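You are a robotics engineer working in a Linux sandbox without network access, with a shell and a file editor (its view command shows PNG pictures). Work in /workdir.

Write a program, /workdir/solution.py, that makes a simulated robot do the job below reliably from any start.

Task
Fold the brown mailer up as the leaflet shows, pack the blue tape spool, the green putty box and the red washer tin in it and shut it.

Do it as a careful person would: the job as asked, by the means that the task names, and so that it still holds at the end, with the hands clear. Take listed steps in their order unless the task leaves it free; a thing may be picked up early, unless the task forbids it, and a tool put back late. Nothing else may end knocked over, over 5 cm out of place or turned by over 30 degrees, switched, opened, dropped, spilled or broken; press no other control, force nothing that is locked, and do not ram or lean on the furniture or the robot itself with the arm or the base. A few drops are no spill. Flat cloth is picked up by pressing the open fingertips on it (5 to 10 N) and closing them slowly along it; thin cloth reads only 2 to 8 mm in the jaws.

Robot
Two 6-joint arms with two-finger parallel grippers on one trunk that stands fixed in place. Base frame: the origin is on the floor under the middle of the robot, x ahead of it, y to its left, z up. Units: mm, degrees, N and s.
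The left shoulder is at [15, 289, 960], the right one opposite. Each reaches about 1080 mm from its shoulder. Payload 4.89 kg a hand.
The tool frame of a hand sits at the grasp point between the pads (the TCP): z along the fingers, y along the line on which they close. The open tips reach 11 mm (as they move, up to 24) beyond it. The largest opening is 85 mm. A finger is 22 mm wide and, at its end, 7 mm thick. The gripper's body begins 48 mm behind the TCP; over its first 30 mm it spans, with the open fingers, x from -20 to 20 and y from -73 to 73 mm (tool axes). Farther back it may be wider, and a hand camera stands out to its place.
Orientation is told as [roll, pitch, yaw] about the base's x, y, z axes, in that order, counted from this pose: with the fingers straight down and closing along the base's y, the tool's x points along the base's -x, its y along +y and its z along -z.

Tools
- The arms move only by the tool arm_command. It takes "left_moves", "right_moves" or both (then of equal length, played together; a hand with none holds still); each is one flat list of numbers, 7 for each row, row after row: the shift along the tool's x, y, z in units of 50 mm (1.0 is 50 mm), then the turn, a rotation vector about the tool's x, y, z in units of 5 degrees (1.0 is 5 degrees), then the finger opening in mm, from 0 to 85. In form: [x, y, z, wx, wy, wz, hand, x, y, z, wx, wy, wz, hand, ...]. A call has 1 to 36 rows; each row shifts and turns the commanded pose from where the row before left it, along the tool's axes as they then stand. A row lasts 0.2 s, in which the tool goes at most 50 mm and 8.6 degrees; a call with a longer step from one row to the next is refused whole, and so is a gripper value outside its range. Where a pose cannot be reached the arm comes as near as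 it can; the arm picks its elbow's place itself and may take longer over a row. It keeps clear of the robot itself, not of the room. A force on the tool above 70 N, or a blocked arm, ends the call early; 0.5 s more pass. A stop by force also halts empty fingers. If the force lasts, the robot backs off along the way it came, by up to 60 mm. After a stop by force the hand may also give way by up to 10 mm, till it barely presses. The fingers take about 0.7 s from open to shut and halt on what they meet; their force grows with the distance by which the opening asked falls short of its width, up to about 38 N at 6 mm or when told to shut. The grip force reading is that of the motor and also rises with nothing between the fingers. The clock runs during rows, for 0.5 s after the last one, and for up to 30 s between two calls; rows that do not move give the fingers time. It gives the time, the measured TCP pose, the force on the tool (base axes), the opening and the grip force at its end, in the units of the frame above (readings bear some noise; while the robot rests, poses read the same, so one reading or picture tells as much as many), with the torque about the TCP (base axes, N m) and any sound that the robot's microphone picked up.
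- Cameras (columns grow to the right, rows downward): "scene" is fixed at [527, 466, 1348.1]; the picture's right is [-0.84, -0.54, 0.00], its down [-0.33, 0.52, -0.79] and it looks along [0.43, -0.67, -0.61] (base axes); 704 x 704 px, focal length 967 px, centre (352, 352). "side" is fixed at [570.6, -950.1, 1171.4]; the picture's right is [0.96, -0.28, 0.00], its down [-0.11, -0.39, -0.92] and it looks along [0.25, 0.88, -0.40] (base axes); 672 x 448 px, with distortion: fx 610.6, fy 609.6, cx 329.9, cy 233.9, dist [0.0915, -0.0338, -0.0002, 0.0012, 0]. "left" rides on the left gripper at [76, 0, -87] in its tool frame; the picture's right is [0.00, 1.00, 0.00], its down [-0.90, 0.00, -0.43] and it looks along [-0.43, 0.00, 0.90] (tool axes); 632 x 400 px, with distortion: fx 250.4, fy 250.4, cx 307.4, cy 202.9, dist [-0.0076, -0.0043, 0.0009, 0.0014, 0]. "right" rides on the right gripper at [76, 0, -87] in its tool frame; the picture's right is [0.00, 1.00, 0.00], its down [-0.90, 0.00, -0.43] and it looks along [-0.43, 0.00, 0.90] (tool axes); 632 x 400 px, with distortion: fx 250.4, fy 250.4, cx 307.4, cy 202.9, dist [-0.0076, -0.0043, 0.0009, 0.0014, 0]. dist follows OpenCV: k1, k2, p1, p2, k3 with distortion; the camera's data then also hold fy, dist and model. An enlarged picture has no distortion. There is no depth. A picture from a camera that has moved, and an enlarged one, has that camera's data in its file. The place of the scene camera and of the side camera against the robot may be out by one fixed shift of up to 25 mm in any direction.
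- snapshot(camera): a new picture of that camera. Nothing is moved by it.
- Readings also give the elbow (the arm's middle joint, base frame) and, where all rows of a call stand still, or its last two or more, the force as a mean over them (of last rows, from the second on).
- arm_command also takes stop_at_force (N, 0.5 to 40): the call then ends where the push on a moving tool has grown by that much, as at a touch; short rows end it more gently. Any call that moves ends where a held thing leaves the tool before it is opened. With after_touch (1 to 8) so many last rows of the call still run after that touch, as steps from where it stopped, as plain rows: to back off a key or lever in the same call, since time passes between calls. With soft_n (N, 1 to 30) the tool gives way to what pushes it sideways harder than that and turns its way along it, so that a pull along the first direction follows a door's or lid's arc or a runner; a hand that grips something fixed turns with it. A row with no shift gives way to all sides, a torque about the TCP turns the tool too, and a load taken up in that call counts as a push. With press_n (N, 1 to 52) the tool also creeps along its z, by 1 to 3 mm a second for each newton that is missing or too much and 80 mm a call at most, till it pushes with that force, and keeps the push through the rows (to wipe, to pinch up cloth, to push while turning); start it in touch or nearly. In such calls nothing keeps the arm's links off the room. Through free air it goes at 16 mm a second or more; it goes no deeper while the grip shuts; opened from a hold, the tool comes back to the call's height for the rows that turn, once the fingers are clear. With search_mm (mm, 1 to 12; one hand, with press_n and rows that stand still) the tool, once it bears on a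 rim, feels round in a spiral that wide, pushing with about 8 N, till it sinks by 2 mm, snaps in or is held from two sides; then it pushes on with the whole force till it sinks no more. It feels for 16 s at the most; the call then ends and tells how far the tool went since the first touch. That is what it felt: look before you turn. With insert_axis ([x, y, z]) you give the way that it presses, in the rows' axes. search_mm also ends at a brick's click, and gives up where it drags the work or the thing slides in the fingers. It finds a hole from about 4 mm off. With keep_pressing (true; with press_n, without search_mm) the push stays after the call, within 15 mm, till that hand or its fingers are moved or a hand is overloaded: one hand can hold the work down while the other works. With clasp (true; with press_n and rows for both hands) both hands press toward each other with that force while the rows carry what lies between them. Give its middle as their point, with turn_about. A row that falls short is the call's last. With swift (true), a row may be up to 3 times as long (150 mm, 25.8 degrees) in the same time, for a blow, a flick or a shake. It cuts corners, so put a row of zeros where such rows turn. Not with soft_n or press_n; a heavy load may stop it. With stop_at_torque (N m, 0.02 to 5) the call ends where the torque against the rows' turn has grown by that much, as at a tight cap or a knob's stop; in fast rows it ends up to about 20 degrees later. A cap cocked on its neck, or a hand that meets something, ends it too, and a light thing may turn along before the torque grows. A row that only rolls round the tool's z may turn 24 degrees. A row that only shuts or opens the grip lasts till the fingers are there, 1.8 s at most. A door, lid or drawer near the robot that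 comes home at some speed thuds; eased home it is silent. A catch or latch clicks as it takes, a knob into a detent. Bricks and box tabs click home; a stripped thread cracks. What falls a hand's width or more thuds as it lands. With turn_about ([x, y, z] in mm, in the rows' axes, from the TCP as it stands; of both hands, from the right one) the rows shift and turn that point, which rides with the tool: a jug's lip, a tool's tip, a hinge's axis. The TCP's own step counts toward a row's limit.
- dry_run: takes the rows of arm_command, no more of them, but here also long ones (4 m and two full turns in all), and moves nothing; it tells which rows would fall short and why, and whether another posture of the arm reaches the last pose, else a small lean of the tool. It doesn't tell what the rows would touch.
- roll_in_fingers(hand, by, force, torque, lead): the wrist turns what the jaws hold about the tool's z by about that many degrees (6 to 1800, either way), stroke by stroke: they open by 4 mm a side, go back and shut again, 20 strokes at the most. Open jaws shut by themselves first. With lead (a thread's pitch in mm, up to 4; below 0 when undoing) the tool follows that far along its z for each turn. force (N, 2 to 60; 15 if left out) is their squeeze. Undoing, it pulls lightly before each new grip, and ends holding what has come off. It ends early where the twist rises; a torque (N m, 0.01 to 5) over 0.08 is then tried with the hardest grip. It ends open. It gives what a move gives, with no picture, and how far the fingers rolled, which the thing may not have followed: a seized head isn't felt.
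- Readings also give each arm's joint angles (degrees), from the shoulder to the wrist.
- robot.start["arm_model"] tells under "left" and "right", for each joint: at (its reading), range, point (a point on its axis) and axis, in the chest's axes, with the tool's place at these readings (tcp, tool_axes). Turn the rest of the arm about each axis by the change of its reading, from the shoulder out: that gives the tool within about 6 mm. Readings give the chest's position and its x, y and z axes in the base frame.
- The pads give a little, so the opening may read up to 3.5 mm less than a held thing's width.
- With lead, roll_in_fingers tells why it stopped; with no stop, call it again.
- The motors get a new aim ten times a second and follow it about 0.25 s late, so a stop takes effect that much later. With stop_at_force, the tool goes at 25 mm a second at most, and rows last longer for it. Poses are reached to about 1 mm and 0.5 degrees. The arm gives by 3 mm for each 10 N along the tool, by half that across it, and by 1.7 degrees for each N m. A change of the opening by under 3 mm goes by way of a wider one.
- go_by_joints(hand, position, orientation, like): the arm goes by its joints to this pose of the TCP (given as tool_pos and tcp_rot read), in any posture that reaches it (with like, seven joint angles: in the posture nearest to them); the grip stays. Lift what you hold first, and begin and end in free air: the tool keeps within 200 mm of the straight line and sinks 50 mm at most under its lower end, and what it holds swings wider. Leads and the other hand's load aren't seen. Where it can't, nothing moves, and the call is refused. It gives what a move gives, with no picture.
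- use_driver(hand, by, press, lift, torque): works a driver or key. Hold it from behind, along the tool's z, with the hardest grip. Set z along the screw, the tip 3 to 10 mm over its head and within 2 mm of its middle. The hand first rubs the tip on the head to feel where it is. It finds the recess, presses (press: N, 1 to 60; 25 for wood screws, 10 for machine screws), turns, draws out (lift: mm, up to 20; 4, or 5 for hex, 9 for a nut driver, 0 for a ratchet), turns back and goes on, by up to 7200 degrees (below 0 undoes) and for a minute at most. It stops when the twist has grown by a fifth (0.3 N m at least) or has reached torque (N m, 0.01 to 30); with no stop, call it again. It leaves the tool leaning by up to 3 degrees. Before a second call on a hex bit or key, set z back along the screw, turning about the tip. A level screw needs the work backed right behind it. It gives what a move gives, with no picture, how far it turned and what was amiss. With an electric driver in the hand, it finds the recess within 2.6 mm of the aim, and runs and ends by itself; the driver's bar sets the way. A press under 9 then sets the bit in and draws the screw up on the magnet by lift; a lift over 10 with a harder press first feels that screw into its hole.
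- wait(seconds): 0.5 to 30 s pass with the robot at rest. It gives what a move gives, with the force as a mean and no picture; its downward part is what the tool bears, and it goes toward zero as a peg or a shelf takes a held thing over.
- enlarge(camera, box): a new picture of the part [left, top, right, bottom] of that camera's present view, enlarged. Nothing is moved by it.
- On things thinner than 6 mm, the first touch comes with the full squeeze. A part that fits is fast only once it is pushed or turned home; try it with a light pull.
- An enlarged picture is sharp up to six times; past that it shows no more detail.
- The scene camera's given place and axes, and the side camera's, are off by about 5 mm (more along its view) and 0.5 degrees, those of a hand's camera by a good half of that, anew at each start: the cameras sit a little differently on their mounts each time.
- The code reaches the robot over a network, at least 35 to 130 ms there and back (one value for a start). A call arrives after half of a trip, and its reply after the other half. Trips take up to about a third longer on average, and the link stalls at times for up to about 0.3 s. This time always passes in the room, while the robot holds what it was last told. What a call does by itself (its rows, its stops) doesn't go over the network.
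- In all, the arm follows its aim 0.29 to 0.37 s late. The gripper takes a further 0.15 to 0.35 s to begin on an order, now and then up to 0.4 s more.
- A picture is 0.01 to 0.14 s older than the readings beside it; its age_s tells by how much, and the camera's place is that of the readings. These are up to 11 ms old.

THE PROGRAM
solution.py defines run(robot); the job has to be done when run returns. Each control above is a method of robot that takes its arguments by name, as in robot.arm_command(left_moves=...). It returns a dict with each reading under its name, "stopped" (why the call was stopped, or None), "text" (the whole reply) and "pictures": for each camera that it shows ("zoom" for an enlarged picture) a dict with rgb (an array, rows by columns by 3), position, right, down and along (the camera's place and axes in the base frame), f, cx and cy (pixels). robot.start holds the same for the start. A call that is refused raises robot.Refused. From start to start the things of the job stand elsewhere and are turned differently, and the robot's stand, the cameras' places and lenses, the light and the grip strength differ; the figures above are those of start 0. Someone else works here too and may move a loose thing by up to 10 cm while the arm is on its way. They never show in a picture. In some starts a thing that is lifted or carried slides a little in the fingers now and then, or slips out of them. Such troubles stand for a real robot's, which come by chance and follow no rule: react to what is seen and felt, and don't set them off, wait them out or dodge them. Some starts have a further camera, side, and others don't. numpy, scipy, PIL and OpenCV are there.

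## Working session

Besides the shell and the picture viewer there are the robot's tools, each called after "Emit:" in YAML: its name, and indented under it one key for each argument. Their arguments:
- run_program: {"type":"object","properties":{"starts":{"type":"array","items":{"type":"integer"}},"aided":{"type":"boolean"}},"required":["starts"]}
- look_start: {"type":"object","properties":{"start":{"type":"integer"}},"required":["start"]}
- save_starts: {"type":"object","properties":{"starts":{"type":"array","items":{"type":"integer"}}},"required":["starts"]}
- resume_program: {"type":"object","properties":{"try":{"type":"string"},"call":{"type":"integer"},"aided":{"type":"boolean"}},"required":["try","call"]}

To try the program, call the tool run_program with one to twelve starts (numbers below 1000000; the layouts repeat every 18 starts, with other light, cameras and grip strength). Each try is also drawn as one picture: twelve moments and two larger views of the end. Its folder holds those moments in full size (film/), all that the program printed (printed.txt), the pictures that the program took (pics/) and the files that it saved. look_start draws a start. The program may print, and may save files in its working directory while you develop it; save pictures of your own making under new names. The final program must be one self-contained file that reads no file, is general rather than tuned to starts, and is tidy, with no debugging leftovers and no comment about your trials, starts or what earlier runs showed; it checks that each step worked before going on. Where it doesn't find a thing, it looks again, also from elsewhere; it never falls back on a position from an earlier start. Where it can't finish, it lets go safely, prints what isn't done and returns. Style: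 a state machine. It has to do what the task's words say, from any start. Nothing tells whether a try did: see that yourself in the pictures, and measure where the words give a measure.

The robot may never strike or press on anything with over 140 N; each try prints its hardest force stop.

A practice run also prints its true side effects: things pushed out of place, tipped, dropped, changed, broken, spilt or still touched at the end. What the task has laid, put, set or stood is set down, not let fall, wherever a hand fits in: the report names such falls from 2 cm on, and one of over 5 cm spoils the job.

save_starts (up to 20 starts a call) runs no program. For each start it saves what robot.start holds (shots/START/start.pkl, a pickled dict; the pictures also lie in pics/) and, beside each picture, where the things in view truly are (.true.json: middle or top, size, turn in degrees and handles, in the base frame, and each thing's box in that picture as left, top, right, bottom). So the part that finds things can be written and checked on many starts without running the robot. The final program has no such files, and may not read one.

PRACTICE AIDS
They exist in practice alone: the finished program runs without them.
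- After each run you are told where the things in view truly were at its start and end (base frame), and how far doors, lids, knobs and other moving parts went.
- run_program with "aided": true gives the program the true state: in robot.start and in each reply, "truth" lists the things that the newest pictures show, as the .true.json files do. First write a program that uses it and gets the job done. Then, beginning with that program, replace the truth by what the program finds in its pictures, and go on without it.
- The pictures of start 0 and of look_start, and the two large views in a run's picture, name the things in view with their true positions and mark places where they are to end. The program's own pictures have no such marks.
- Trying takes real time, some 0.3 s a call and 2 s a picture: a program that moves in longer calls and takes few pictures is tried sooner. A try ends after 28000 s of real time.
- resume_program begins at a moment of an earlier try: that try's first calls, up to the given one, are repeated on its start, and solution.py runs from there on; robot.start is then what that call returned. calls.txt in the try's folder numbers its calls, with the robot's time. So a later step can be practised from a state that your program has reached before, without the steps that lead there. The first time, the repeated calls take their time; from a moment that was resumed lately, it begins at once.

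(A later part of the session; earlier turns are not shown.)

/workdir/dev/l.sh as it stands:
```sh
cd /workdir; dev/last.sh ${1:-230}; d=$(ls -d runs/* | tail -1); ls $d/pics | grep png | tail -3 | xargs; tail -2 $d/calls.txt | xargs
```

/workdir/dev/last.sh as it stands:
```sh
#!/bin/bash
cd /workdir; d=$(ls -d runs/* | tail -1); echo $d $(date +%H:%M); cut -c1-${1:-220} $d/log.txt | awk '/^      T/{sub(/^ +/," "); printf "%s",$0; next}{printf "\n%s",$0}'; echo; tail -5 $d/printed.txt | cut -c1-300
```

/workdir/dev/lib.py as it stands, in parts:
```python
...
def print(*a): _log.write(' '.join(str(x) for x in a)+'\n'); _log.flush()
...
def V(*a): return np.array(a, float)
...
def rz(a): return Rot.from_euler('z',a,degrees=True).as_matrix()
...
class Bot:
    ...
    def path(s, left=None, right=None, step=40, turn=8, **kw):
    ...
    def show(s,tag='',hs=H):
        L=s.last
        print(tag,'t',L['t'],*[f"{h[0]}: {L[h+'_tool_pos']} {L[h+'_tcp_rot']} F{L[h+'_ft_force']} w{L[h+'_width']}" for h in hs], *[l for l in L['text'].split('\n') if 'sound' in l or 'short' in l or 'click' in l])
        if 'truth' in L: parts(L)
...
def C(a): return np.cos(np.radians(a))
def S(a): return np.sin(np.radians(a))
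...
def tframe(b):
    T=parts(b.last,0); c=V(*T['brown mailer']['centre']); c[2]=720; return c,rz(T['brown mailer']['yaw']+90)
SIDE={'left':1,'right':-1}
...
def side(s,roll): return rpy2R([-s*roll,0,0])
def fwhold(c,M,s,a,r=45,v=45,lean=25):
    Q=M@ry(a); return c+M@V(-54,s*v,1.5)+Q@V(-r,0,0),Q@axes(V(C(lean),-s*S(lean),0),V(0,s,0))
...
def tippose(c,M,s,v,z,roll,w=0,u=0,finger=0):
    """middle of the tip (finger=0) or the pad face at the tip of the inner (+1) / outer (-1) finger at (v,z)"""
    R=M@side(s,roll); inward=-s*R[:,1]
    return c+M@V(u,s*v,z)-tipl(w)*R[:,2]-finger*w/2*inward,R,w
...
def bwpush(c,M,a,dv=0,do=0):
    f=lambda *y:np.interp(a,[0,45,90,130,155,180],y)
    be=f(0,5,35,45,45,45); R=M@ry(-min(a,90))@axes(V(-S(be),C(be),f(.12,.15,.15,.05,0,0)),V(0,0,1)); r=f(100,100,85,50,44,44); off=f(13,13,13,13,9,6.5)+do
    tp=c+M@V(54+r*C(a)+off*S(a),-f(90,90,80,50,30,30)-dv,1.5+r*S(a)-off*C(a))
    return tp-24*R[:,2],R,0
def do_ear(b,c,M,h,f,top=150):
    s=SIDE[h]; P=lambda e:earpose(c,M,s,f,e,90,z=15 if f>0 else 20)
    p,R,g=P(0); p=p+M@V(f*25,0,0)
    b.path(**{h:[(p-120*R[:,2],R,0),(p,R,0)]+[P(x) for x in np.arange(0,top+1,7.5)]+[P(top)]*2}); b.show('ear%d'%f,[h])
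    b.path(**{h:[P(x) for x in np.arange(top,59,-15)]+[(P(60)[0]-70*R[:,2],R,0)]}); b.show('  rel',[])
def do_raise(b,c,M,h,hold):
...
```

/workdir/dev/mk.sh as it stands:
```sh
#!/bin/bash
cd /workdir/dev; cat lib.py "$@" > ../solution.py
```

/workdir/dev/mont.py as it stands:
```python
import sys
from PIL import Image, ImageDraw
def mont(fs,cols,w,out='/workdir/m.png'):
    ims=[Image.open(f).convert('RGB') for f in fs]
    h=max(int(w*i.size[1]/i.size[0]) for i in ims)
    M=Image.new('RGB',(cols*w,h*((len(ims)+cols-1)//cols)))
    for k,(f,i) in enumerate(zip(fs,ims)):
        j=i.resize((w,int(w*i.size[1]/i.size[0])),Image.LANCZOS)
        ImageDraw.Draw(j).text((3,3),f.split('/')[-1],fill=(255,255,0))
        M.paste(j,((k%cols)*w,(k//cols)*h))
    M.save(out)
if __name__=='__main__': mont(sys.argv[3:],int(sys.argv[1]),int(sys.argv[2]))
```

Emit:
resume_program:
  try: "runs/023_start0"
  call: 58
  aided: true

```text
start 0: the program ran to its end; ended at 203 s after 14 calls; force stops 0; side effects: kit box front is still touched; kit box right inner is still touched; picture: runs/024_start0/film.png
truly, at the start (base frame, mm): brown mailer middle [720.0, -198.0, 721.0], turned -85.0 degrees; blue tape spool middle [920.0, 23.0, 728.0], turned -78.0 degrees; brown mailer inside top [724.0, -198.0, 723.0], turned -85.0 degrees; green putty box middle [873.0, -464.0, 729.0], turned 18.0 degrees; red washer tin middle [1035.0, 33.0, 728.0], turned 89.0 degrees; brown mailer right front ear middle [648.0, -319.0, 721.0], turned to -0.0 degrees (shut 90.0, open 0.0); brown mailer right inner wall middle [736.0, -384.0, 721.0], turned to 0.0 degrees (shut 90.0, open 0.0); brown mailer right wall top middle [733.0, -353.0, 721.0], turned to 0.0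 degrees (shut 90.0, open 0.0); brown mailer right outer wall middle [731.0, -320.0, 721.0], turned to -0.0 degrees (shut 90.0, open 0.0); brown mailer left inner wall middle [704.0, -13.0, 721.0], turned to 0.0 degrees (shut 90.0, open 0.0); brown mailer front wall middle [638.0, -206.0, 721.0], turned to -0.0 degrees (shut 90.0, open 0.0); brown mailer left front ear middle [629.0, -92.0, 721.0], turned to -0.0 degrees (shut 90.0, open 0.0); brown mailer left wall top middle [707.0, -44.0, 721.0], turned to 0.0 degrees (shut 90.0, open 0.0); brown mailer left outer wall middle [709.0, -76.0, 721.0], turned to -0.0 degrees (shut 90.0, open 0.0); brown mailer right back ear middle [811.0, -305.0, 721.0], turned to 0.0 degrees (shut 90.0, open 0.0); yellow screen middle [787.0, 305.0, 741.0], turned -90.0 degrees
truly, at the end (base frame, mm): brown mailer middle [690.0, -161.0, 723.0], turned -90.0 degrees; blue tape spool middle [920.0, 23.0, 728.0], turned -78.0 degrees; brown mailer inside top [694.0, -161.0, 724.0], turned -90.0 degrees; green putty box middle [873.0, -464.0, 729.0], turned 18.0 degrees; red washer tin middle [1035.0, 33.0, 728.0], turned 89.0 degrees; brown mailer right inner wall middle [690.0, -228.0, 782.0], turned to 22.5 degrees (shut 90.0, open 0.0); brown mailer right wall top middle [690.0, -260.0, 780.0], turned to 75.6 degrees (shut 90.0, open 0.0); brown mailer front wall middle [635.0, -161.0, 751.0], turned to 89.2 degrees (shut 90.0, open 0.0); brown mailer right outer wall middle [690.0, -259.0, 750.0], turned to 81.7 degrees (shut 90.0, open 0.0); brown mailer right front ear middle [659.0, -252.0, 749.0], turned to 88.8 degrees (shut 90.0, open 0.0); brown mailer right back ear middle [724.0, -252.0, 752.0], turned to 87.9 degrees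 (shut 90.0, open 0.0); brown mailer left front ear middle [635.0, -48.0, 752.0], turned to 0.3 degrees (shut 90.0, open 0.0); brown mailer right lid wing middle [757.0, -265.0, 832.0], turned to 1.2 degrees (shut 90.0, open 0.0); brown mailer lid middle [757.0, -162.0, 832.0], turned to 0.3 degrees (shut 90.0, open 0.0); brown mailer left outer wall middle [689.0, -38.0, 724.0], turned to 0.8 degrees (shut 90.0, open 0.0); brown mailer back wall middle [747.0, -161.0, 752.0], turned to 83.0 degrees (shut 90.0, open 0.0)
truly, parts that move: brown mailer right front ear turns from 90 (shut) to 0 (open) degrees: -0 at the start, -0 to 148.4 on the way, 88.8 at the end; brown mailer right inner wall turns from 90 (shut) to 0 (open) degrees: 0 at the start, 0 to 31.9 on the way, 22.5 at the end; brown mailer right wall top turns from 90 (shut) to 0 (open) degrees: 0 at the start, 0 to 84.7 on the way, 75.6 at the end; brown mailer right outer wall turns from 90 (shut) to 0 (open) degrees: -0 at the start, -0 to 90.5 on the way, 81.7 at the end; brown mailer left inner wall turns from 90 (shut) to 0 (open) degrees: 0 at the start, 0 to 0 on the way, -0 at the end; brown mailer front wall turns from 90 (shut) to 0 (open) degrees: -0 at the start, -0.1 to 89.6 on the way, 89.2 at the end; brown mailer left front ear turns from 90 (shut) to 0 (open) degrees: -0 at the start, -0 to 0.3 on the way, 0.3 at the end; brown mailer left wall top turns from 90 (shut) to 0 (open) degrees: 0 at the start, 0 to 4 on the way, 1.3 at the end
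```

```bash
cd /workdir; dev/l.sh 260
```

```text
runs/024_start0 20:03

82 t 181.4 r: [689.2, -238.3, 809.7] [29.9, 0.1, 0.1] F[-0.9, -2.9, 2.5] w0.2 T [690.0, -161.0, 723.0] -90.0 1 bw=79 fw=89 rbe=94 rfe=90 riw=19 rlw=1 row=90 rwt=61
top t 182.9 r: [688.5, -249.5, 808.4] [5.3, -0.1, 0.1] F[-0.6, -0.9, 2.2] w0.2 T [690.0, -161.0, 723.0] -90.0 1 bw=79 fw=89 rbe=84 rfe=88 riw=17 rlw=1 row=70 rwt=83
61 t 185.4 r: [688.6, -249.3, 807.5] [5.3, -0.1, 0.1] F[-1.3, 0.6, 6.6] w0.2 T [690.0, -161.0, 723.0] -90.0 1 bw=79 fw=89 rbe=84 rfe=88 riw=17 rlw=1 row=70 rwt=85
58 t 187.8 r: [688.7, -249.1, 807.0] [5.4, -0.2, 0.1] F[-2.5, 0.7, 13.5] w0.2 T [690.0, -161.0, 723.0] -90.0 1 bw=79 fw=89 rbe=84 rfe=88 riw=18 rlw=1 row=70 rwt=84
55 t 190.3 r: [689.0, -248.7, 806.5] [5.4, -0.2, 0.2] F[-5.1, 0.6, 18.6] w0.2 T [690.0, -161.0, 723.0] -90.0 1 bw=80 fw=89 rbe=86 rfe=88 riw=20 rlw=1 row=70 rwt=84
52 t 192.8 r: [689.1, -248.9, 805.9] [5.4, -0.2, 0.2] F[-6.4, -1.2, 22.8] w0.2 T [690.0, -161.0, 723.0] -90.0 1 bw=81 fw=89 rbe=85 rfe=88 riw=25 rlw=1 row=70 rwt=81
49 t 195.3 r: [689.5, -248.7, 805.4] [5.4, -0.3, 0.2] F[-4.0, 1.5, 27.1] w0.2 T [690.0, -161.0, 723.0] -90.0 1 bw=82 fw=89 rbe=85 rfe=88 riw=31 rlw=1 row=70 rwt=77
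wait t 200.8 r: [689.5, -248.3, 804.5] [5.4, -0.3, 0.2] F[-3.1, 1.3, 25.5] w0.2 T [690.0, -161.0, 723.0] -90.0 1 bw=83 fw=89 rbe=86 rfe=88 riw=32 rlw=1 row=71 rwt=78
eased t 202.8 r: [689.1, -238.7, 807.2] [15.1, -0.2, 0.1] F[-0.5, 0.3, 1.3] w0.2 T [690.0, -161.0, 723.0] -90.0 1 bw=83 fw=89 rbe=88 rfe=89 riw=22 rlw=1 row=82 rwt=76

71 200.8 s wait 72 202.8 s arm_commandls: cannot access 'runs/024_start0/pics': No such file or directory
```

```bash
cd /workdir; tail -21 runs/022_start0/calls.txt | sed 's/ s arm_command//' | xargs; cat > dev/e16.py <<'E'
def main(robot):
    b=Bot(robot); c,M=tframe(b)
    for top,hold in ((168,10),(168,30),(168,.5),(168,.5),(168,.5)):
        b.path(right=[bwpush(c,M,x) for x in np.linspace(75,top,12)]); b.last=robot.wait(seconds=hold); b.show((top,hold),['right'])
        b.path(right=[bwpush(c,M,x) for x in np.linspace(top,75,9)]); b.show('  rel',[])
E
dev/mk.sh e16.py
```

```text
26 51.9 s wait 27 54.5 28 59.0 29 60.1 s wait 30 62.2 31 66.1 32 67.2 s wait 33 70.9 34 81.5 s wait 35 86.2 36 87.4 s wait 37 91.1 38 101.7 s wait 39 106.4 40 107.5 s wait 41 111.2 42 121.8 s wait 43 126.3 44 127.5 s wait 45 131.2 46 141.8 s wait
```

Emit:
resume_program:
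  try: "runs/022_start0"
  call: 30
  aided: true

```text
start 0: the program ran to its end; ended at 138 s after 15 calls; force stops 0; side effects: kit box front is still touched; picture: runs/025_start0/film.png
truly, at the start (base frame, mm): brown mailer middle [720.0, -198.0, 721.0], turned -85.0 degrees; blue tape spool middle [920.0, 23.0, 728.0], turned -78.0 degrees; brown mailer inside top [724.0, -198.0, 723.0], turned -85.0 degrees; green putty box middle [873.0, -464.0, 729.0], turned 18.0 degrees; red washer tin middle [1035.0, 33.0, 728.0], turned 89.0 degrees; brown mailer right front ear middle [648.0, -319.0, 721.0], turned to -0.0 degrees (shut 90.0, open 0.0); brown mailer right inner wall middle [736.0, -384.0, 721.0], turned to 0.0 degrees (shut 90.0, open 0.0); brown mailer right wall top middle [733.0, -353.0, 721.0], turned to 0.0 degrees (shut 90.0, open 0.0); brown mailer right outer wall middle [731.0, -320.0, 721.0], turned to -0.0 degrees (shut 90.0, open 0.0); brown mailer left inner wall middle [704.0, -13.0, 721.0], turned to 0.0 degrees (shut 90.0, open 0.0); brown mailer front wall middle [638.0, -206.0, 721.0], turned to -0.0 degrees (shut 90.0, open 0.0); brown mailer left front ear middle [629.0, -92.0, 721.0], turned to -0.0 degrees (shut 90.0, open 0.0); brown mailer left wall top middle [707.0, -44.0, 721.0], turned to 0.0 degrees (shut 90.0, open 0.0); brown mailer left outer wall middle [709.0, -76.0, 721.0], turned to -0.0 degrees (shut 90.0, open 0.0); brown mailer right back ear middle [811.0, -305.0, 721.0], turned to 0.0 degrees (shut 90.0, open 0.0); yellow screen middle [787.0, 305.0, 741.0], turned -90.0 degrees
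truly, at the end (base frame, mm): brown mailer middle [657.0, -169.0, 722.0], turned -90.0 degrees; blue tape spool middle [920.0, 23.0, 728.0], turned -78.0 degrees; brown mailer inside top [661.0, -169.0, 723.0], turned -90.0 degrees; green putty box middle [873.0, -464.0, 729.0], turned 18.0 degrees; red washer tin middle [1035.0, 33.0, 728.0], turned 89.0 degrees; brown mailer right lid wing middle [710.0, -272.0, 833.0], turned to 1.3 degrees (shut 90.0, open 0.0); brown mailer front wall middle [574.0, -168.0, 722.0], turned to -0.1 degrees (shut 90.0, open 0.0); brown mailer right back ear middle [717.0, -282.0, 749.0], turned to -16.5 degrees (shut 90.0, open 0.0); brown mailer left front ear middle [576.0, -55.0, 722.0], turned to 0.2 degrees (shut 90.0, open 0.0); brown mailer lid middle [712.0, -169.0, 832.0], turned to 0.9 degrees (shut 90.0, open 0.0); brown mailer left outer wall middle [658.0, -46.0, 722.0], turned to 0.1 degrees (shut 90.0, open 0.0); brown mailer back wall middle [711.0, -169.0, 751.0], turned to 89.5 degrees (shut 90.0, open 0.0); brown mailer right outer wall middle [656.0, -291.0, 722.0], turned to 0.1 degrees (shut 90.0, open 0.0); brown mailer right wall top middle [656.0, -324.0, 722.0], turned to -0.0 degrees (shut 90.0, open 0.0); brown mailer tuck flap middle [712.0, -169.0, 910.0], turned to 0.0 degrees (shut 90.0, open 0.0); brown mailer left wall top middle [658.0, -14.0, 722.0], turned to 0.0 degrees (shut 90.0, open 0.0)
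truly, parts that move: brown mailer right front ear turns from 90 (shut) to 0 (open) degrees: -0 at the start, -0 to -0 on the way, -0 at the end; brown mailer right inner wall turns from 90 (shut) to 0 (open) degrees: 0 at the start, 0 to 0 on the way, -0 at the end; brown mailer right wall top turns from 90 (shut) to 0 (open) degrees: 0 at the start, 0 to 0 on the way, -0 at the end; brown mailer right outer wall turns from 90 (shut) to 0 (open) degrees: -0 at the start, -0 to 0.1 on the way, 0.1 at the end; brown mailer left inner wall turns from 90 (shut) to 0 (open) degrees: 0 at the start, 0 to 0 on the way, -0 at the end; brown mailer front wall turns from 90 (shut) to 0 (open) degrees: -0 at the start, -0.3 to 0.4 on the way, -0.1 at the end; brown mailer left front ear turns from 90 (shut) to 0 (open) degrees: -0 at the start, -0 to 0.3 on the way, 0.2 at the end; brown mailer left wall top turns from 90 (shut) to 0 (open) degrees: 0 at the start, 0 to 0 on the way, 0 at the end
```

```bash
cd /workdir; dev/l.sh 260
```

```text
runs/025_start0 20:09

(168, 10) t 76.6 r: [675.4, -223.2, 766.2] [44.9, -1.0, -0.3] F[6.5, -9.0, 26.7] w0.2 T [655.0, -167.0, 721.0] -90.0 0 bw=150 l=1 rbe=-32 rlw=1
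  rel t 79.3 T [657.0, -169.0, 722.0] -90.0 0 bw=89 rbe=-16 rlw=1
(168, 30) t 113.4 r: [675.1, -222.4, 766.5] [44.9, -0.9, -0.5] F[6.6, -4.9, 27.5] w0.2 T [655.0, -167.0, 721.0] -90.0 0 bw=150 l=1 rbe=-33 rlw=1
  rel t 116.1 T [657.0, -169.0, 722.0] -90.0 0 bw=90 rbe=-16 rlw=1
(168, 0.5) t 120.7 r: [676.3, -223.2, 766.3] [45.4, -0.8, -0.3] F[9.5, -5.3, 26.0] w0.2 T [656.0, -168.0, 721.0] -90.0 0 bw=150 l=1 rbe=-32 rlw=1
  rel t 123.4 T [657.0, -169.0, 722.0] -90.0 0 bw=90 rbe=-16 rlw=1
(168, 0.5) t 128.0 r: [675.3, -223.4, 766.6] [45.3, -0.8, -0.4] F[7.4, -6.9, 27.7] w0.2 T [656.0, -167.0, 721.0] -90.0 0 bw=150 l=1 rbe=-32 rlw=1
  rel t 130.8 T [657.0, -169.0, 722.0] -90.0 0 bw=90 rbe=-16 rlw=1
(168, 0.5) t 135.3 r: [675.7, -223.2, 766.5] [45.3, -0.7, -0.3] F[8.5, -7.9, 26.0] w0.2 T [656.0, -168.0, 721.0] -90.0 0 bw=150 l=1 rbe=-32 rlw=1
  rel t 138.2 T [657.0, -169.0, 722.0] -90.0 0 bw=90 rbe=-16 rlw=1

44 135.3 s wait 45 138.2 s arm_commandls: cannot access 'runs/025_start0/pics': No such file or directory
```

```bash
cd /workdir; python3 - <<'E'
s=open('/workdir/dev/lib.py').read()
s=s.replace("+[P(top)]*2}); b.show('ear%d'%f,[h])","+[P(top)]*2}); b.last=b.r.wait(seconds=5); b.show('ear%d'%f,[h])")
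s+='''def do_nudge(b,c,M,h):
    s=SIDE[h]; R=M@rz(-s*10)@side(s,55)
    P=lambda u,v:(c+M@V(u,s*v,110)-24*R[:,2],R,0)
    b.path(**{h:[P(20,190),P(110,190),P(110,80)]}); b.path(**{h:[P(54+13-15,80)]},step=8); b.show('nudge',[h])
    b.path(**{h:[P(80,80)]},step=4); b.path(**{h:[P(90,190)]}); b.show('  rel',[])
'''
open('/workdir/dev/lib.py','w').write(s)
E
cat > dev/e14.py <<'E'
def main(robot):
    b=Bot(robot); h='right'; s=-1; c,M=tframe(b)
    b.path(right=[bwpush(c,M,75,150)]); b.show('away',[])
    for lo,hi in ((0,45),(45,85),(85,105),(105,91)):
        b.path(left=[fwhold(c,M,1,a,50)+(0,) for a in np.linspace(lo,hi,8)]); b.show(hi,['left'])
    c=c+V(30,0,0); b.path(left=[fwhold(c,M,1,91,50)+(0,)],step=10); c,M=tframe(b)
    do_ear(b,c,M,h,-1,152); do_ear(b,c,M,h,1,156); do_nudge(b,c,M,h)
    do_raise(b,c,M,h,lambda c,M:fwhold(c,M,1,91,50)+(0,))
    c,M=tframe(b)
    T=lambda v,z,roll,w=0,f=0:tippose(c,M,s,v,z,roll,w,0,f)
    W=46
    def two(a): r=38; return T(92-r*S(a)+9*C(a),59.5+r*C(a)+np.interp(a,[0,70],[0,4]),np.interp(a,[0,60,120],[30,30,15]),W,1)
    b.path(right=[two(0),two(0),two(0)]); b.show('open',[h])
    for lo,hi in ((0,90),(90,120)):
        b.path(right=[two(x) for x in np.arange(lo,hi+1,7.5)]); b.show(hi,[h])
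    for v,z,roll,w in ((58,32,8,40),(64,22,0,32),(72,16,0,24),(78,14,0,18),(82,14,0,14),(85,14,0,10.5)):
        b.path(right=[T(v,z,roll,w,1)],step=5); b.show(w,[h])
    robot.snapshot(camera='right')
    b.path(right=[T(90,14,0,30)]); b.last=robot.wait(seconds=.6); b.show('off',[h])
    robot.snapshot(camera='right')
E
dev/mk.sh e14.py
```

```text
(no output)
```

Emit:
resume_program:
  try: "runs/025_start0"
  call: 33
  aided: true

```text
start 0: the program ran to its end; ended at 160 s after 34 calls; force stops 0; side effects: kit box front is still touched; picture: runs/026_start0/film.png
truly, at the start (base frame, mm): brown mailer middle [720.0, -198.0, 721.0], turned -85.0 degrees; blue tape spool middle [920.0, 23.0, 728.0], turned -78.0 degrees; brown mailer inside top [724.0, -198.0, 723.0], turned -85.0 degrees; green putty box middle [873.0, -464.0, 729.0], turned 18.0 degrees; red washer tin middle [1035.0, 33.0, 728.0], turned 89.0 degrees; brown mailer right front ear middle [648.0, -319.0, 721.0], turned to -0.0 degrees (shut 90.0, open 0.0); brown mailer right inner wall middle [736.0, -384.0, 721.0], turned to 0.0 degrees (shut 90.0, open 0.0); brown mailer right wall top middle [733.0, -353.0, 721.0], turned to 0.0 degrees (shut 90.0, open 0.0); brown mailer right outer wall middle [731.0, -320.0, 721.0], turned to -0.0 degrees (shut 90.0, open 0.0); brown mailer left inner wall middle [704.0, -13.0, 721.0], turned to 0.0 degrees (shut 90.0, open 0.0); brown mailer front wall middle [638.0, -206.0, 721.0], turned to -0.0 degrees (shut 90.0, open 0.0); brown mailer left front ear middle [629.0, -92.0, 721.0], turned to -0.0 degrees (shut 90.0, open 0.0); brown mailer left wall top middle [707.0, -44.0, 721.0], turned to 0.0 degrees (shut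 90.0, open 0.0); brown mailer left outer wall middle [709.0, -76.0, 721.0], turned to -0.0 degrees (shut 90.0, open 0.0); brown mailer right back ear middle [811.0, -305.0, 721.0], turned to 0.0 degrees (shut 90.0, open 0.0); yellow screen middle [787.0, 305.0, 741.0], turned -90.0 degrees
truly, at the end (base frame, mm): brown mailer middle [688.0, -162.0, 722.0], turned -90.0 degrees; blue tape spool middle [920.0, 23.0, 728.0], turned -78.0 degrees; brown mailer inside top [692.0, -162.0, 724.0], turned -90.0 degrees; green putty box middle [873.0, -464.0, 729.0], turned 18.0 degrees; red washer tin middle [1035.0, 33.0, 728.0], turned 89.0 degrees; brown mailer right outer wall middle [688.0, -256.0, 751.0], turned to 89.6 degrees (shut 90.0, open 0.0); brown mailer right inner wall middle [688.0, -249.0, 752.0], turned to 100.4 degrees (shut 90.0, open 0.0); brown mailer right wall top middle [688.0, -253.0, 780.0], turned to 78.8 degrees (shut 90.0, open 0.0); brown mailer right front ear middle [657.0, -252.0, 749.0], turned to 89.5 degrees (shut 90.0, open 0.0); brown mailer right back ear middle [720.0, -253.0, 751.0], turned to 89.5 degrees (shut 90.0, open 0.0); brown mailer front wall middle [634.0, -162.0, 751.0], turned to 90.4 degrees (shut 90.0, open 0.0); brown mailer left front ear middle [635.0, -48.0, 751.0], turned to 0.3 degrees (shut 90.0, open 0.0); brown mailer right lid wing middle [747.0, -266.0, 832.0], turned to 1.3 degrees (shut 90.0, open 0.0); brown mailer back wall middle [744.0, -163.0, 751.0], turned to 86.5 degrees (shut 90.0, open 0.0); brown mailer left outer wall middle [688.0, -40.0, 724.0], turned to 0.8 degrees (shut 90.0, open 0.0); brown mailer lid middle [748.0, -163.0, 833.0], turned to 1.0 degrees (shut 90.0, open 0.0)
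truly, parts that move: brown mailer right front ear turns from 90 (shut) to 0 (open) degrees: -0 at the start, -0 to 153.2 on the way, 89.5 at the end; brown mailer right inner wall turns from 90 (shut) to 0 (open) degrees: 0 at the start, 0 to 108.8 on the way, 100.4 at the end; brown mailer right wall top turns from 90 (shut) to 0 (open) degrees: 0 at the start, 0 to 99.2 on the way, 78.8 at the end; brown mailer right outer wall turns from 90 (shut) to 0 (open) degrees: -0 at the start, -0 to 90.4 on the way, 89.6 at the end; brown mailer left inner wall turns from 90 (shut) to 0 (open) degrees: 0 at the start, 0 to 0 on the way, -0 at the end; brown mailer front wall turns from 90 (shut) to 0 (open) degrees: -0 at the start, -0.3 to 104.4 on the way, 90.4 at the end; brown mailer left front ear turns from 90 (shut) to 0 (open) degrees: -0 at the start, -0 to 0.3 on the way, 0.3 at the end; brown mailer left wall top turns from 90 (shut) to 0 (open) degrees: 0 at the start, 0 to 3.8 on the way, 1.2 at the end
```

```bash
cd /workdir; dev/l.sh 260
```

```text
runs/026_start0 20:18

away t 80.7 T [657.0, -169.0, 722.0] -90.0 0 bw=89 rbe=-16 rlw=1
45 t 83.1 l: [567.2, -123.4, 756.4] [48.2, -17.2, -108.2] F[0.4, -0.1, 1.7] w3.5 T [657.0, -166.0, 722.0] -90.0 0 bw=85 fw=44 lbe=-18 rbe=-16 rlw=1
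85 t 85.3 l: [598.0, -122.7, 771.4] [5.9, -24.6, -92.5] F[-0.5, -0.6, 2.7] w3.5 T [657.0, -166.0, 722.0] -90.0 0 bw=84 fw=84 lbe=-18 rlw=1
105 t 87.6 l: [615.6, -123.8, 770.0] [-16.0, -23.9, -83.3] F[-0.1, 0.6, 2.6] w2.8 T [657.0, -166.0, 722.0] -90.0 0 bw=84 fw=104 lbe=-18
91 t 89.9 l: [604.3, -123.2, 771.9] [-0.8, -24.9, -89.5] F[-0.5, 0.3, 2.8] w2.8 T [658.0, -166.0, 722.0] -90.0 0 bw=84 fw=91 lbe=-18 rlw=1
ear-1 t 103.8 r: [661.1, -241.4, 759.0] [25.2, 0.1, 0.2] F[1.4, 0.4, 0.4] w0.2 T [687.0, -165.0, 721.0] -90.0 0 bw=84 fw=90 rbe=-16 rfe=153 rlw=1
  rel t 106.5 T [688.0, -166.0, 722.0] -90.0 0 bw=84 fw=90 rbe=-16 rfe=90 rlw=1
ear1 t 119.0 r: [712.9, -247.0, 750.1] [45.2, 0.0, 0.3] F[0.2, -0.1, -0.9] w0.2 T [688.0, -165.0, 722.0] -90.0 0 bw=85 fw=90 rbe=148 rfe=90 rlw=1
  rel t 121.5 T [687.0, -166.0, 721.0] -90.0 0 bw=84 fw=90 rbe=86 rfe=90 rlw=1
nudge t 126.1 r: [742.3, -266.9, 842.4] [55.0, -0.1, 10.0] F[2.4, -0.8, 1.0] w0.2 T [686.0, -166.0, 722.0] -90.0 1 bw=93 fw=92 l=8 rbe=86 rfe=90 rlw=1
  rel t 130.3 T [687.0, -166.0, 722.0] -90.0 0 bw=89 fw=90 lbe=-18 l=1 rfe=90 rlw=1
rolled t 134.5 l: [634.1, -109.9, 780.3] [-0.8, -35.2, -89.7] F[0.7, -1.6, 4.1] w3.5 T [688.0, -159.0, 736.0] -90.0 7 bw=87 fw=90 lbe=-18 low=3 lwt=4 l=1 rfe=90
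level t 137.0 r: [687.0, -383.3, 753.8] [50.1, 0.0, 0.1] F[0.2, 0.2, -1.1] w0.2 T [688.0, -161.0, 724.0] -90.0 1 bw=87 fw=90 lwt=1 l=1 rbe=86 rfe=90 riw=7 row=13 rwt=8
up t 140.0 r: [687.4, -282.5, 834.1] [30.2, 0.0, 0.2] F[-0.5, -1.3, 0.6] w0.2 T [688.0, -162.0, 723.0] -90.0 1 bw=87 fw=90 l=1 rbe=88 rfe=90 riw=5 rlw=1 row=83 rwt=5
open t 141.3 r: [687.7, -296.1, 822.1] [30.3, -0.1, 0.2] F[0.2, -1.6, -0.6] w45.9 T [688.0, -162.0, 723.0] -90.0 1 bw=87 fw=90 lwt=1 rbe=89 rfe=90 riw=4 rlw=1 row=87 rwt=4
90 t 144.6 r: [687.6, -247.8, 793.4] [22.7, -0.1, 0.1] F[0.3, -1.2, 2.0] w46.5 T [688.0, -162.0, 723.0] -90.0 1 bw=86 fw=90 l=1 rbe=90 rfe=90 riw=11 rlw=1 row=90 rwt=77
120 t 146.3 r: [687.9, -246.5, 778.9] [15.3, -0.1, 0.1] F[0.1, 0.1, 2.7] w46.5 T [688.0, -162.0, 723.0] -90.0 1 bw=86 fw=90 l=1 rbe=90 rfe=90 riw=17 rlw=1 row=90 rwt=99
40 t 147.9 r: [687.9, -244.5, 769.7] [8.2, 0.0, 0.1] F[0.6, 1.7, 1.3] w40.9 T [688.0, -162.0, 723.0] -90.0 1 bw=86 fw=90 l=1 rbe=90 rfe=90 riw=37 rlw=1 row=90 rwt=99
32 t 149.6 r: [687.5, -243.5, 763.5] [-0.1, 0.0, 0.1] F[0.5, 1.4, 0.4] w32.1 T [688.0, -162.0, 723.0] -90.0 1 bw=86 fw=90 l=1 rbe=90 rfe=90 riw=53 rlw=1 row=90 rwt=99
24 t 151.3 r: [687.5, -245.4, 760.9] [0.4, 0.0, 0.1] F[-2.6, 6.0, 7.3] w25.2 T [688.0, -163.0, 723.0] -90.0 1 bw=86 fw=90 l=1 rbe=90 rfe=90 riw=60 rlw=1 row=90 rwt=99
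18 t 152.8 r: [688.0, -248.3, 761.3] [1.0, -0.1, 0.1] F[-3.1, 6.9, 11.5] w21.6 T [688.0, -163.0, 722.0] -90.0 0 bw=86 fw=90 l=1 rbe=89 rfe=89 riw=75 rlw=1 row=89 rwt=89
14 t 154.3 r: [687.9, -250.3, 761.9] [1.0, -0.2, 0.1] F[-1.7, 7.6, 12.2] w17.9 T [688.0, -164.0, 722.0] -90.0 0 bw=86 fw=90 l=1 rbe=89 rfe=89 riw=92 rlw=1 row=89 rwt=78
10.5 t 155.8 r: [688.1, -253.6, 761.4] [0.3, -0.2, 0.0] F[-1.3, 1.2, 13.0] w9.0 T [688.0, -163.0, 722.0] -90.0 0 bw=86 fw=90 l=1 rbe=90 rfe=90 riw=109 rlw=1 row=90 rwt=71
off t 159.4 r: [687.0, -253.5, 755.7] [0.3, -0.2, -0.1] F[1.2, -0.2, -0.3] w30.2 T [688.0, -162.0, 722.0] -90.0 1 bw=86 fw=90 l=1 rbe=90 rfe=90 riw=100 rlw=1 row=90 rwt=79
087_right.png 090_right.png
66 159.4 s wait 67 159.5 s snapshot
```

```bash
cd /workdir; cat > dev/e17.py <<'E'
def main(robot):
    b=Bot(robot); h='right'; s=-1; c,M=tframe(b)
    print(b.last['text'][-600:], list(b.last.keys()))
    T=lambda v,z,roll,w=0,f=0:tippose(c,M,s,v,z,roll,w,0,f)
    b.path(right=[T(90,75,0,30),T(88,75,0,0)]); b.show('above',[h])
    for z in (62,59,56,53):
        b.path(right=[T(88,z,0)],step=5); b.show(z,[h]); print(b.last['text'][-200:].replace('\n','|'))
    b.path(right=[T(88,100,0)]); b.show('off',[h])
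    b.path(right=[T(40,120,-10,85)],left=[(None,None,30),(b.cmd['left'][0]+V(0,60,100),None,30)]); b.last=robot.wait(seconds=5); b.show('free',[])
    robot.enlarge(camera='right',box=[150,50,450,300])
E
dev/mk.sh e17.py
```

```text
(no output)
```

Emit:
resume_program:
  try: "runs/026_start0"
  call: 66
  aided: true

```text
start 0: the program ran to its end; ended at 170 s after 9 calls; force stops 0; side effects: none; picture: runs/027_start0/film.png
truly, at the start (base frame, mm): brown mailer middle [720.0, -198.0, 721.0], turned -85.0 degrees; blue tape spool middle [920.0, 23.0, 728.0], turned -78.0 degrees; brown mailer inside top [724.0, -198.0, 723.0], turned -85.0 degrees; green putty box middle [873.0, -464.0, 729.0], turned 18.0 degrees; red washer tin middle [1035.0, 33.0, 728.0], turned 89.0 degrees; brown mailer right front ear middle [648.0, -319.0, 721.0], turned to -0.0 degrees (shut 90.0, open 0.0); brown mailer right inner wall middle [736.0, -384.0, 721.0], turned to 0.0 degrees (shut 90.0, open 0.0); brown mailer right wall top middle [733.0, -353.0, 721.0], turned to 0.0 degrees (shut 90.0, open 0.0); brown mailer right outer wall middle [731.0, -320.0, 721.0], turned to -0.0 degrees (shut 90.0, open 0.0); brown mailer left inner wall middle [704.0, -13.0, 721.0], turned to 0.0 degrees (shut 90.0, open 0.0); brown mailer front wall middle [638.0, -206.0, 721.0], turned to -0.0 degrees (shut 90.0, open 0.0); brown mailer left front ear middle [629.0, -92.0, 721.0], turned to -0.0 degrees (shut 90.0, open 0.0); brown mailer left wall top middle [707.0, -44.0, 721.0], turned to 0.0 degrees (shut 90.0, open 0.0); brown mailer left outer wall middle [709.0, -76.0, 721.0], turned to -0.0 degrees (shut 90.0, open 0.0); brown mailer right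 back ear middle [811.0, -305.0, 721.0], turned to 0.0 degrees (shut 90.0, open 0.0); yellow screen middle [787.0, 305.0, 741.0], turned -90.0 degrees
truly, at the end (base frame, mm): brown mailer middle [688.0, -141.0, 721.0], turned -90.0 degrees; blue tape spool middle [920.0, 23.0, 728.0], turned -78.0 degrees; brown mailer inside top [692.0, -141.0, 723.0], turned -90.0 degrees; green putty box middle [873.0, -464.0, 729.0], turned 18.0 degrees; red washer tin middle [1035.0, 33.0, 728.0], turned 89.0 degrees; brown mailer right wall top middle [689.0, -231.0, 780.0], turned to 87.5 degrees (shut 90.0, open 0.0); brown mailer right lid wing middle [749.0, -244.0, 832.0], turned to 1.3 degrees (shut 90.0, open 0.0); brown mailer lid middle [749.0, -141.0, 832.0], turned to 0.4 degrees (shut 90.0, open 0.0); brown mailer right inner wall middle [689.0, -228.0, 751.0], turned to 91.8 degrees (shut 90.0, open 0.0); brown mailer right outer wall middle [689.0, -235.0, 751.0], turned to 89.5 degrees (shut 90.0, open 0.0); brown mailer right front ear middle [655.0, -231.0, 752.0], turned to 89.5 degrees (shut 90.0, open 0.0); brown mailer tuck flap middle [753.0, -141.0, 909.0], turned to -0.0 degrees (shut 90.0, open 0.0); brown mailer right back ear middle [721.0, -231.0, 751.0], turned to 89.4 degrees (shut 90.0, open 0.0); brown mailer left lid wing middle [748.0, -38.0, 832.0], turned to 0.2 degrees (shut 90.0, open 0.0); brown mailer left front ear middle [631.0, -28.0, 749.0], turned to 0.3 degrees (shut 90.0, open 0.0); brown mailer back wall middle [744.0, -141.0, 751.0], turned to 86.4 degrees (shut 90.0, open 0.0)
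truly, parts that move: brown mailer right front ear turns from 90 (shut) to 0 (open) degrees: -0 at the start, -0 to 153.3 on the way, 89.5 at the end; brown mailer right inner wall turns from 90 (shut) to 0 (open) degrees: 0 at the start, 0 to 109.2 on the way, 91.8 at the end; brown mailer right wall top turns from 90 (shut) to 0 (open) degrees: 0 at the start, 0 to 99.1 on the way, 87.5 at the end; brown mailer right outer wall turns from 90 (shut) to 0 (open) degrees: -0 at the start, -0 to 90.4 on the way, 89.5 at the end; brown mailer left inner wall turns from 90 (shut) to 0 (open) degrees: 0 at the start, 0 to 0 on the way, -0 at the end; brown mailer front wall turns from 90 (shut) to 0 (open) degrees: -0 at the start, -0.2 to 104.4 on the way, 90.5 at the end; brown mailer left front ear turns from 90 (shut) to 0 (open) degrees: -0 at the start, -0 to 0.3 on the way, 0.3 at the end; brown mailer left wall top turns from 90 (shut) to 0 (open) degrees: 0 at the start, 0 to 3.9 on the way, 1.3 at the end
```

```bash
cd /workdir; dev/l.sh 900;  d=$(ls -d runs/* | tail -1); python3 dev/mont.py 2 560 runs/026_start0/pics/090_right.png $(ls $d/pics/*zoom.png | tail -1)
```

```text
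runs/027_start0 20:22

1, 0.42, 1.81]
left_moment: [-0.27, -0.12, 0.04]
left_width: 2.5
left_grasp_force: 32.9
left_joint angles: [26.4, 49.5, 0.0, 83.1, 144.1, 66.9, -61.2]
left_elbow: [348.5, 271.6, 1237.6]
right_tool_pos: [686.9, -253.9, 755.3]
right_tcp_rot: [0.1, -0.2, 0.0]
right_ft_force: [0.9, 0.0, 0.1]
right_mean force: [0.19, -0.23, 0.04]
right_moment: [0.06, -0.02, -0.03]
right_width: 30.4
right_grasp_force: 0.1
right_joint angles: [2.9, 39.6, 0.0, 98.2, 138.0, 89.9, 2.9]
right_elbow: [326.0, -395.1, 1290.7]
chest position: [-0.0, -0.2, 960.2]
chest axes: [[1.0, 0.0, 0.0], [0.0, 1.0, 0.0], [0.0, 0.0, 1.0]] ['stopped', 'text', 't', 'left_tool_pos', 'left_tcp_rot', 'left_ft_force', 'left_mean force', 'left_moment', 'left_width', 'left_grasp_force', 'left_joint angles', 'left_elbow', 'right_tool_pos', 'right_tcp_rot', 'right_ft_force', 'right_mean force', 'right_moment', 'right_width', 'right_grasp_force', 'right_joint angles', 'right_elbow', 'chest position', 'chest axes', 'truth', 'pictures', 'arm_model']
above t 158.1 r: [688.9, -250.8, 819.2] [-0.2, 0.1, 0.0] F[0.7, -0.2, 0.8] w0.1 T [687.0, -163.0, 722.0] -90.0 0 bw=86 fw=90 rbe=90 rfe=90 riw=100 rlw=1 row=90 rwt=79
62 t 159.4 r: [689.4, -251.6, 806.4] [-0.2, 0.1, 0.0] F[0.5, 0.2, 0.1] w0.1 T [687.0, -163.0, 722.0] -90.0 0 bw=86 fw=90 rbe=90 rfe=90 riw=100 rlw=1 row=90 rwt=79
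ight_elbow: [303.4, -402.6, 1306.1]|right joints allow a turn about the tool's z of: [170.0, -170.0]|chest position: [-0.0, -0.2, 960.2]|chest axes: [[1.0, 0.0, 0.0], [0.0, 1.0, 0.0], [0.0, 0.0, 1.0]]
HEARD heard: click, click
59 t 160.3 r: [689.5, -251.0, 805.6] [-0.2, 0.0, 0.0] F[0.0, -0.9, 2.3] w0.1 heard: click, click T [687.0, -163.0, 722.0] -90.0 0 bw=86 fw=90 rbe=90 rfe=90 riw=98 rlw=1 row=90 rwt=81
 1303.9]|right joints allow a turn about the tool's z of: [170.0, -170.0]|chest position: [-0.1, -0.2, 960.2]|chest axes: [[1.0, 0.0, 0.0001], [0.0, 1.0, 0.0], [-0.0001, 0.0, 1.0]]|heard: click, click
56 t 161.2 r: [689.5, -250.8, 805.4] [-0.2, 0.0, 0.0] F[-3.6, 0.2, 11.6] w0.1 T [687.0, -163.0, 722.0] -90.0 0 bw=86 fw=90 rbe=90 rfe=90 riw=98 rlw=1 row=90 rwt=81
03.7, -398.7, 1303.9]|right joints allow a turn about the tool's z of: [170.0, -170.0]|chest position: [-0.3, -0.1, 960.2]|chest axes: [[1.0, 0.0, 0.0003], [0.0, 1.0, -0.0001], [-0.0003, 0.0001, 1.0]]
53 t 162.0 r: [689.5, -250.7, 804.5] [-0.2, 0.0, 0.0] F[-4.7, 0.2, 16.2] w0.1 T [687.0, -163.0, 722.0] -90.0 0 bw=86 fw=90 rbe=90 rfe=90 riw=93 rlw=1 row=90 rwt=88
06.5, -397.8, 1307.5]|right joints allow a turn about the tool's z of: [170.0, -170.0]|chest position: [-0.4, -0.1, 960.2]|chest axes: [[1.0, 0.0, 0.0005], [0.0, 1.0, -0.0001], [-0.0005, 0.0001, 1.0]]
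off t 163.1 r: [690.3, -250.7, 845.1] [-0.2, 0.1, 0.0] F[0.1, 0.8, 0.1] w0.1 T [687.0, -163.0, 722.0] -90.0 0 bw=86 fw=90 rbe=89 rfe=90 riw=92 rlw=1 row=90 rwt=88
free t 170.4 T [688.0, -141.0, 721.0] -90.0 0 bw=86 rbe=89 rfe=90 riw=92 rlw=1 row=90 rwt=88
102_zoom.png
74 170.4 s wait 75 170.5 s enlarge
```

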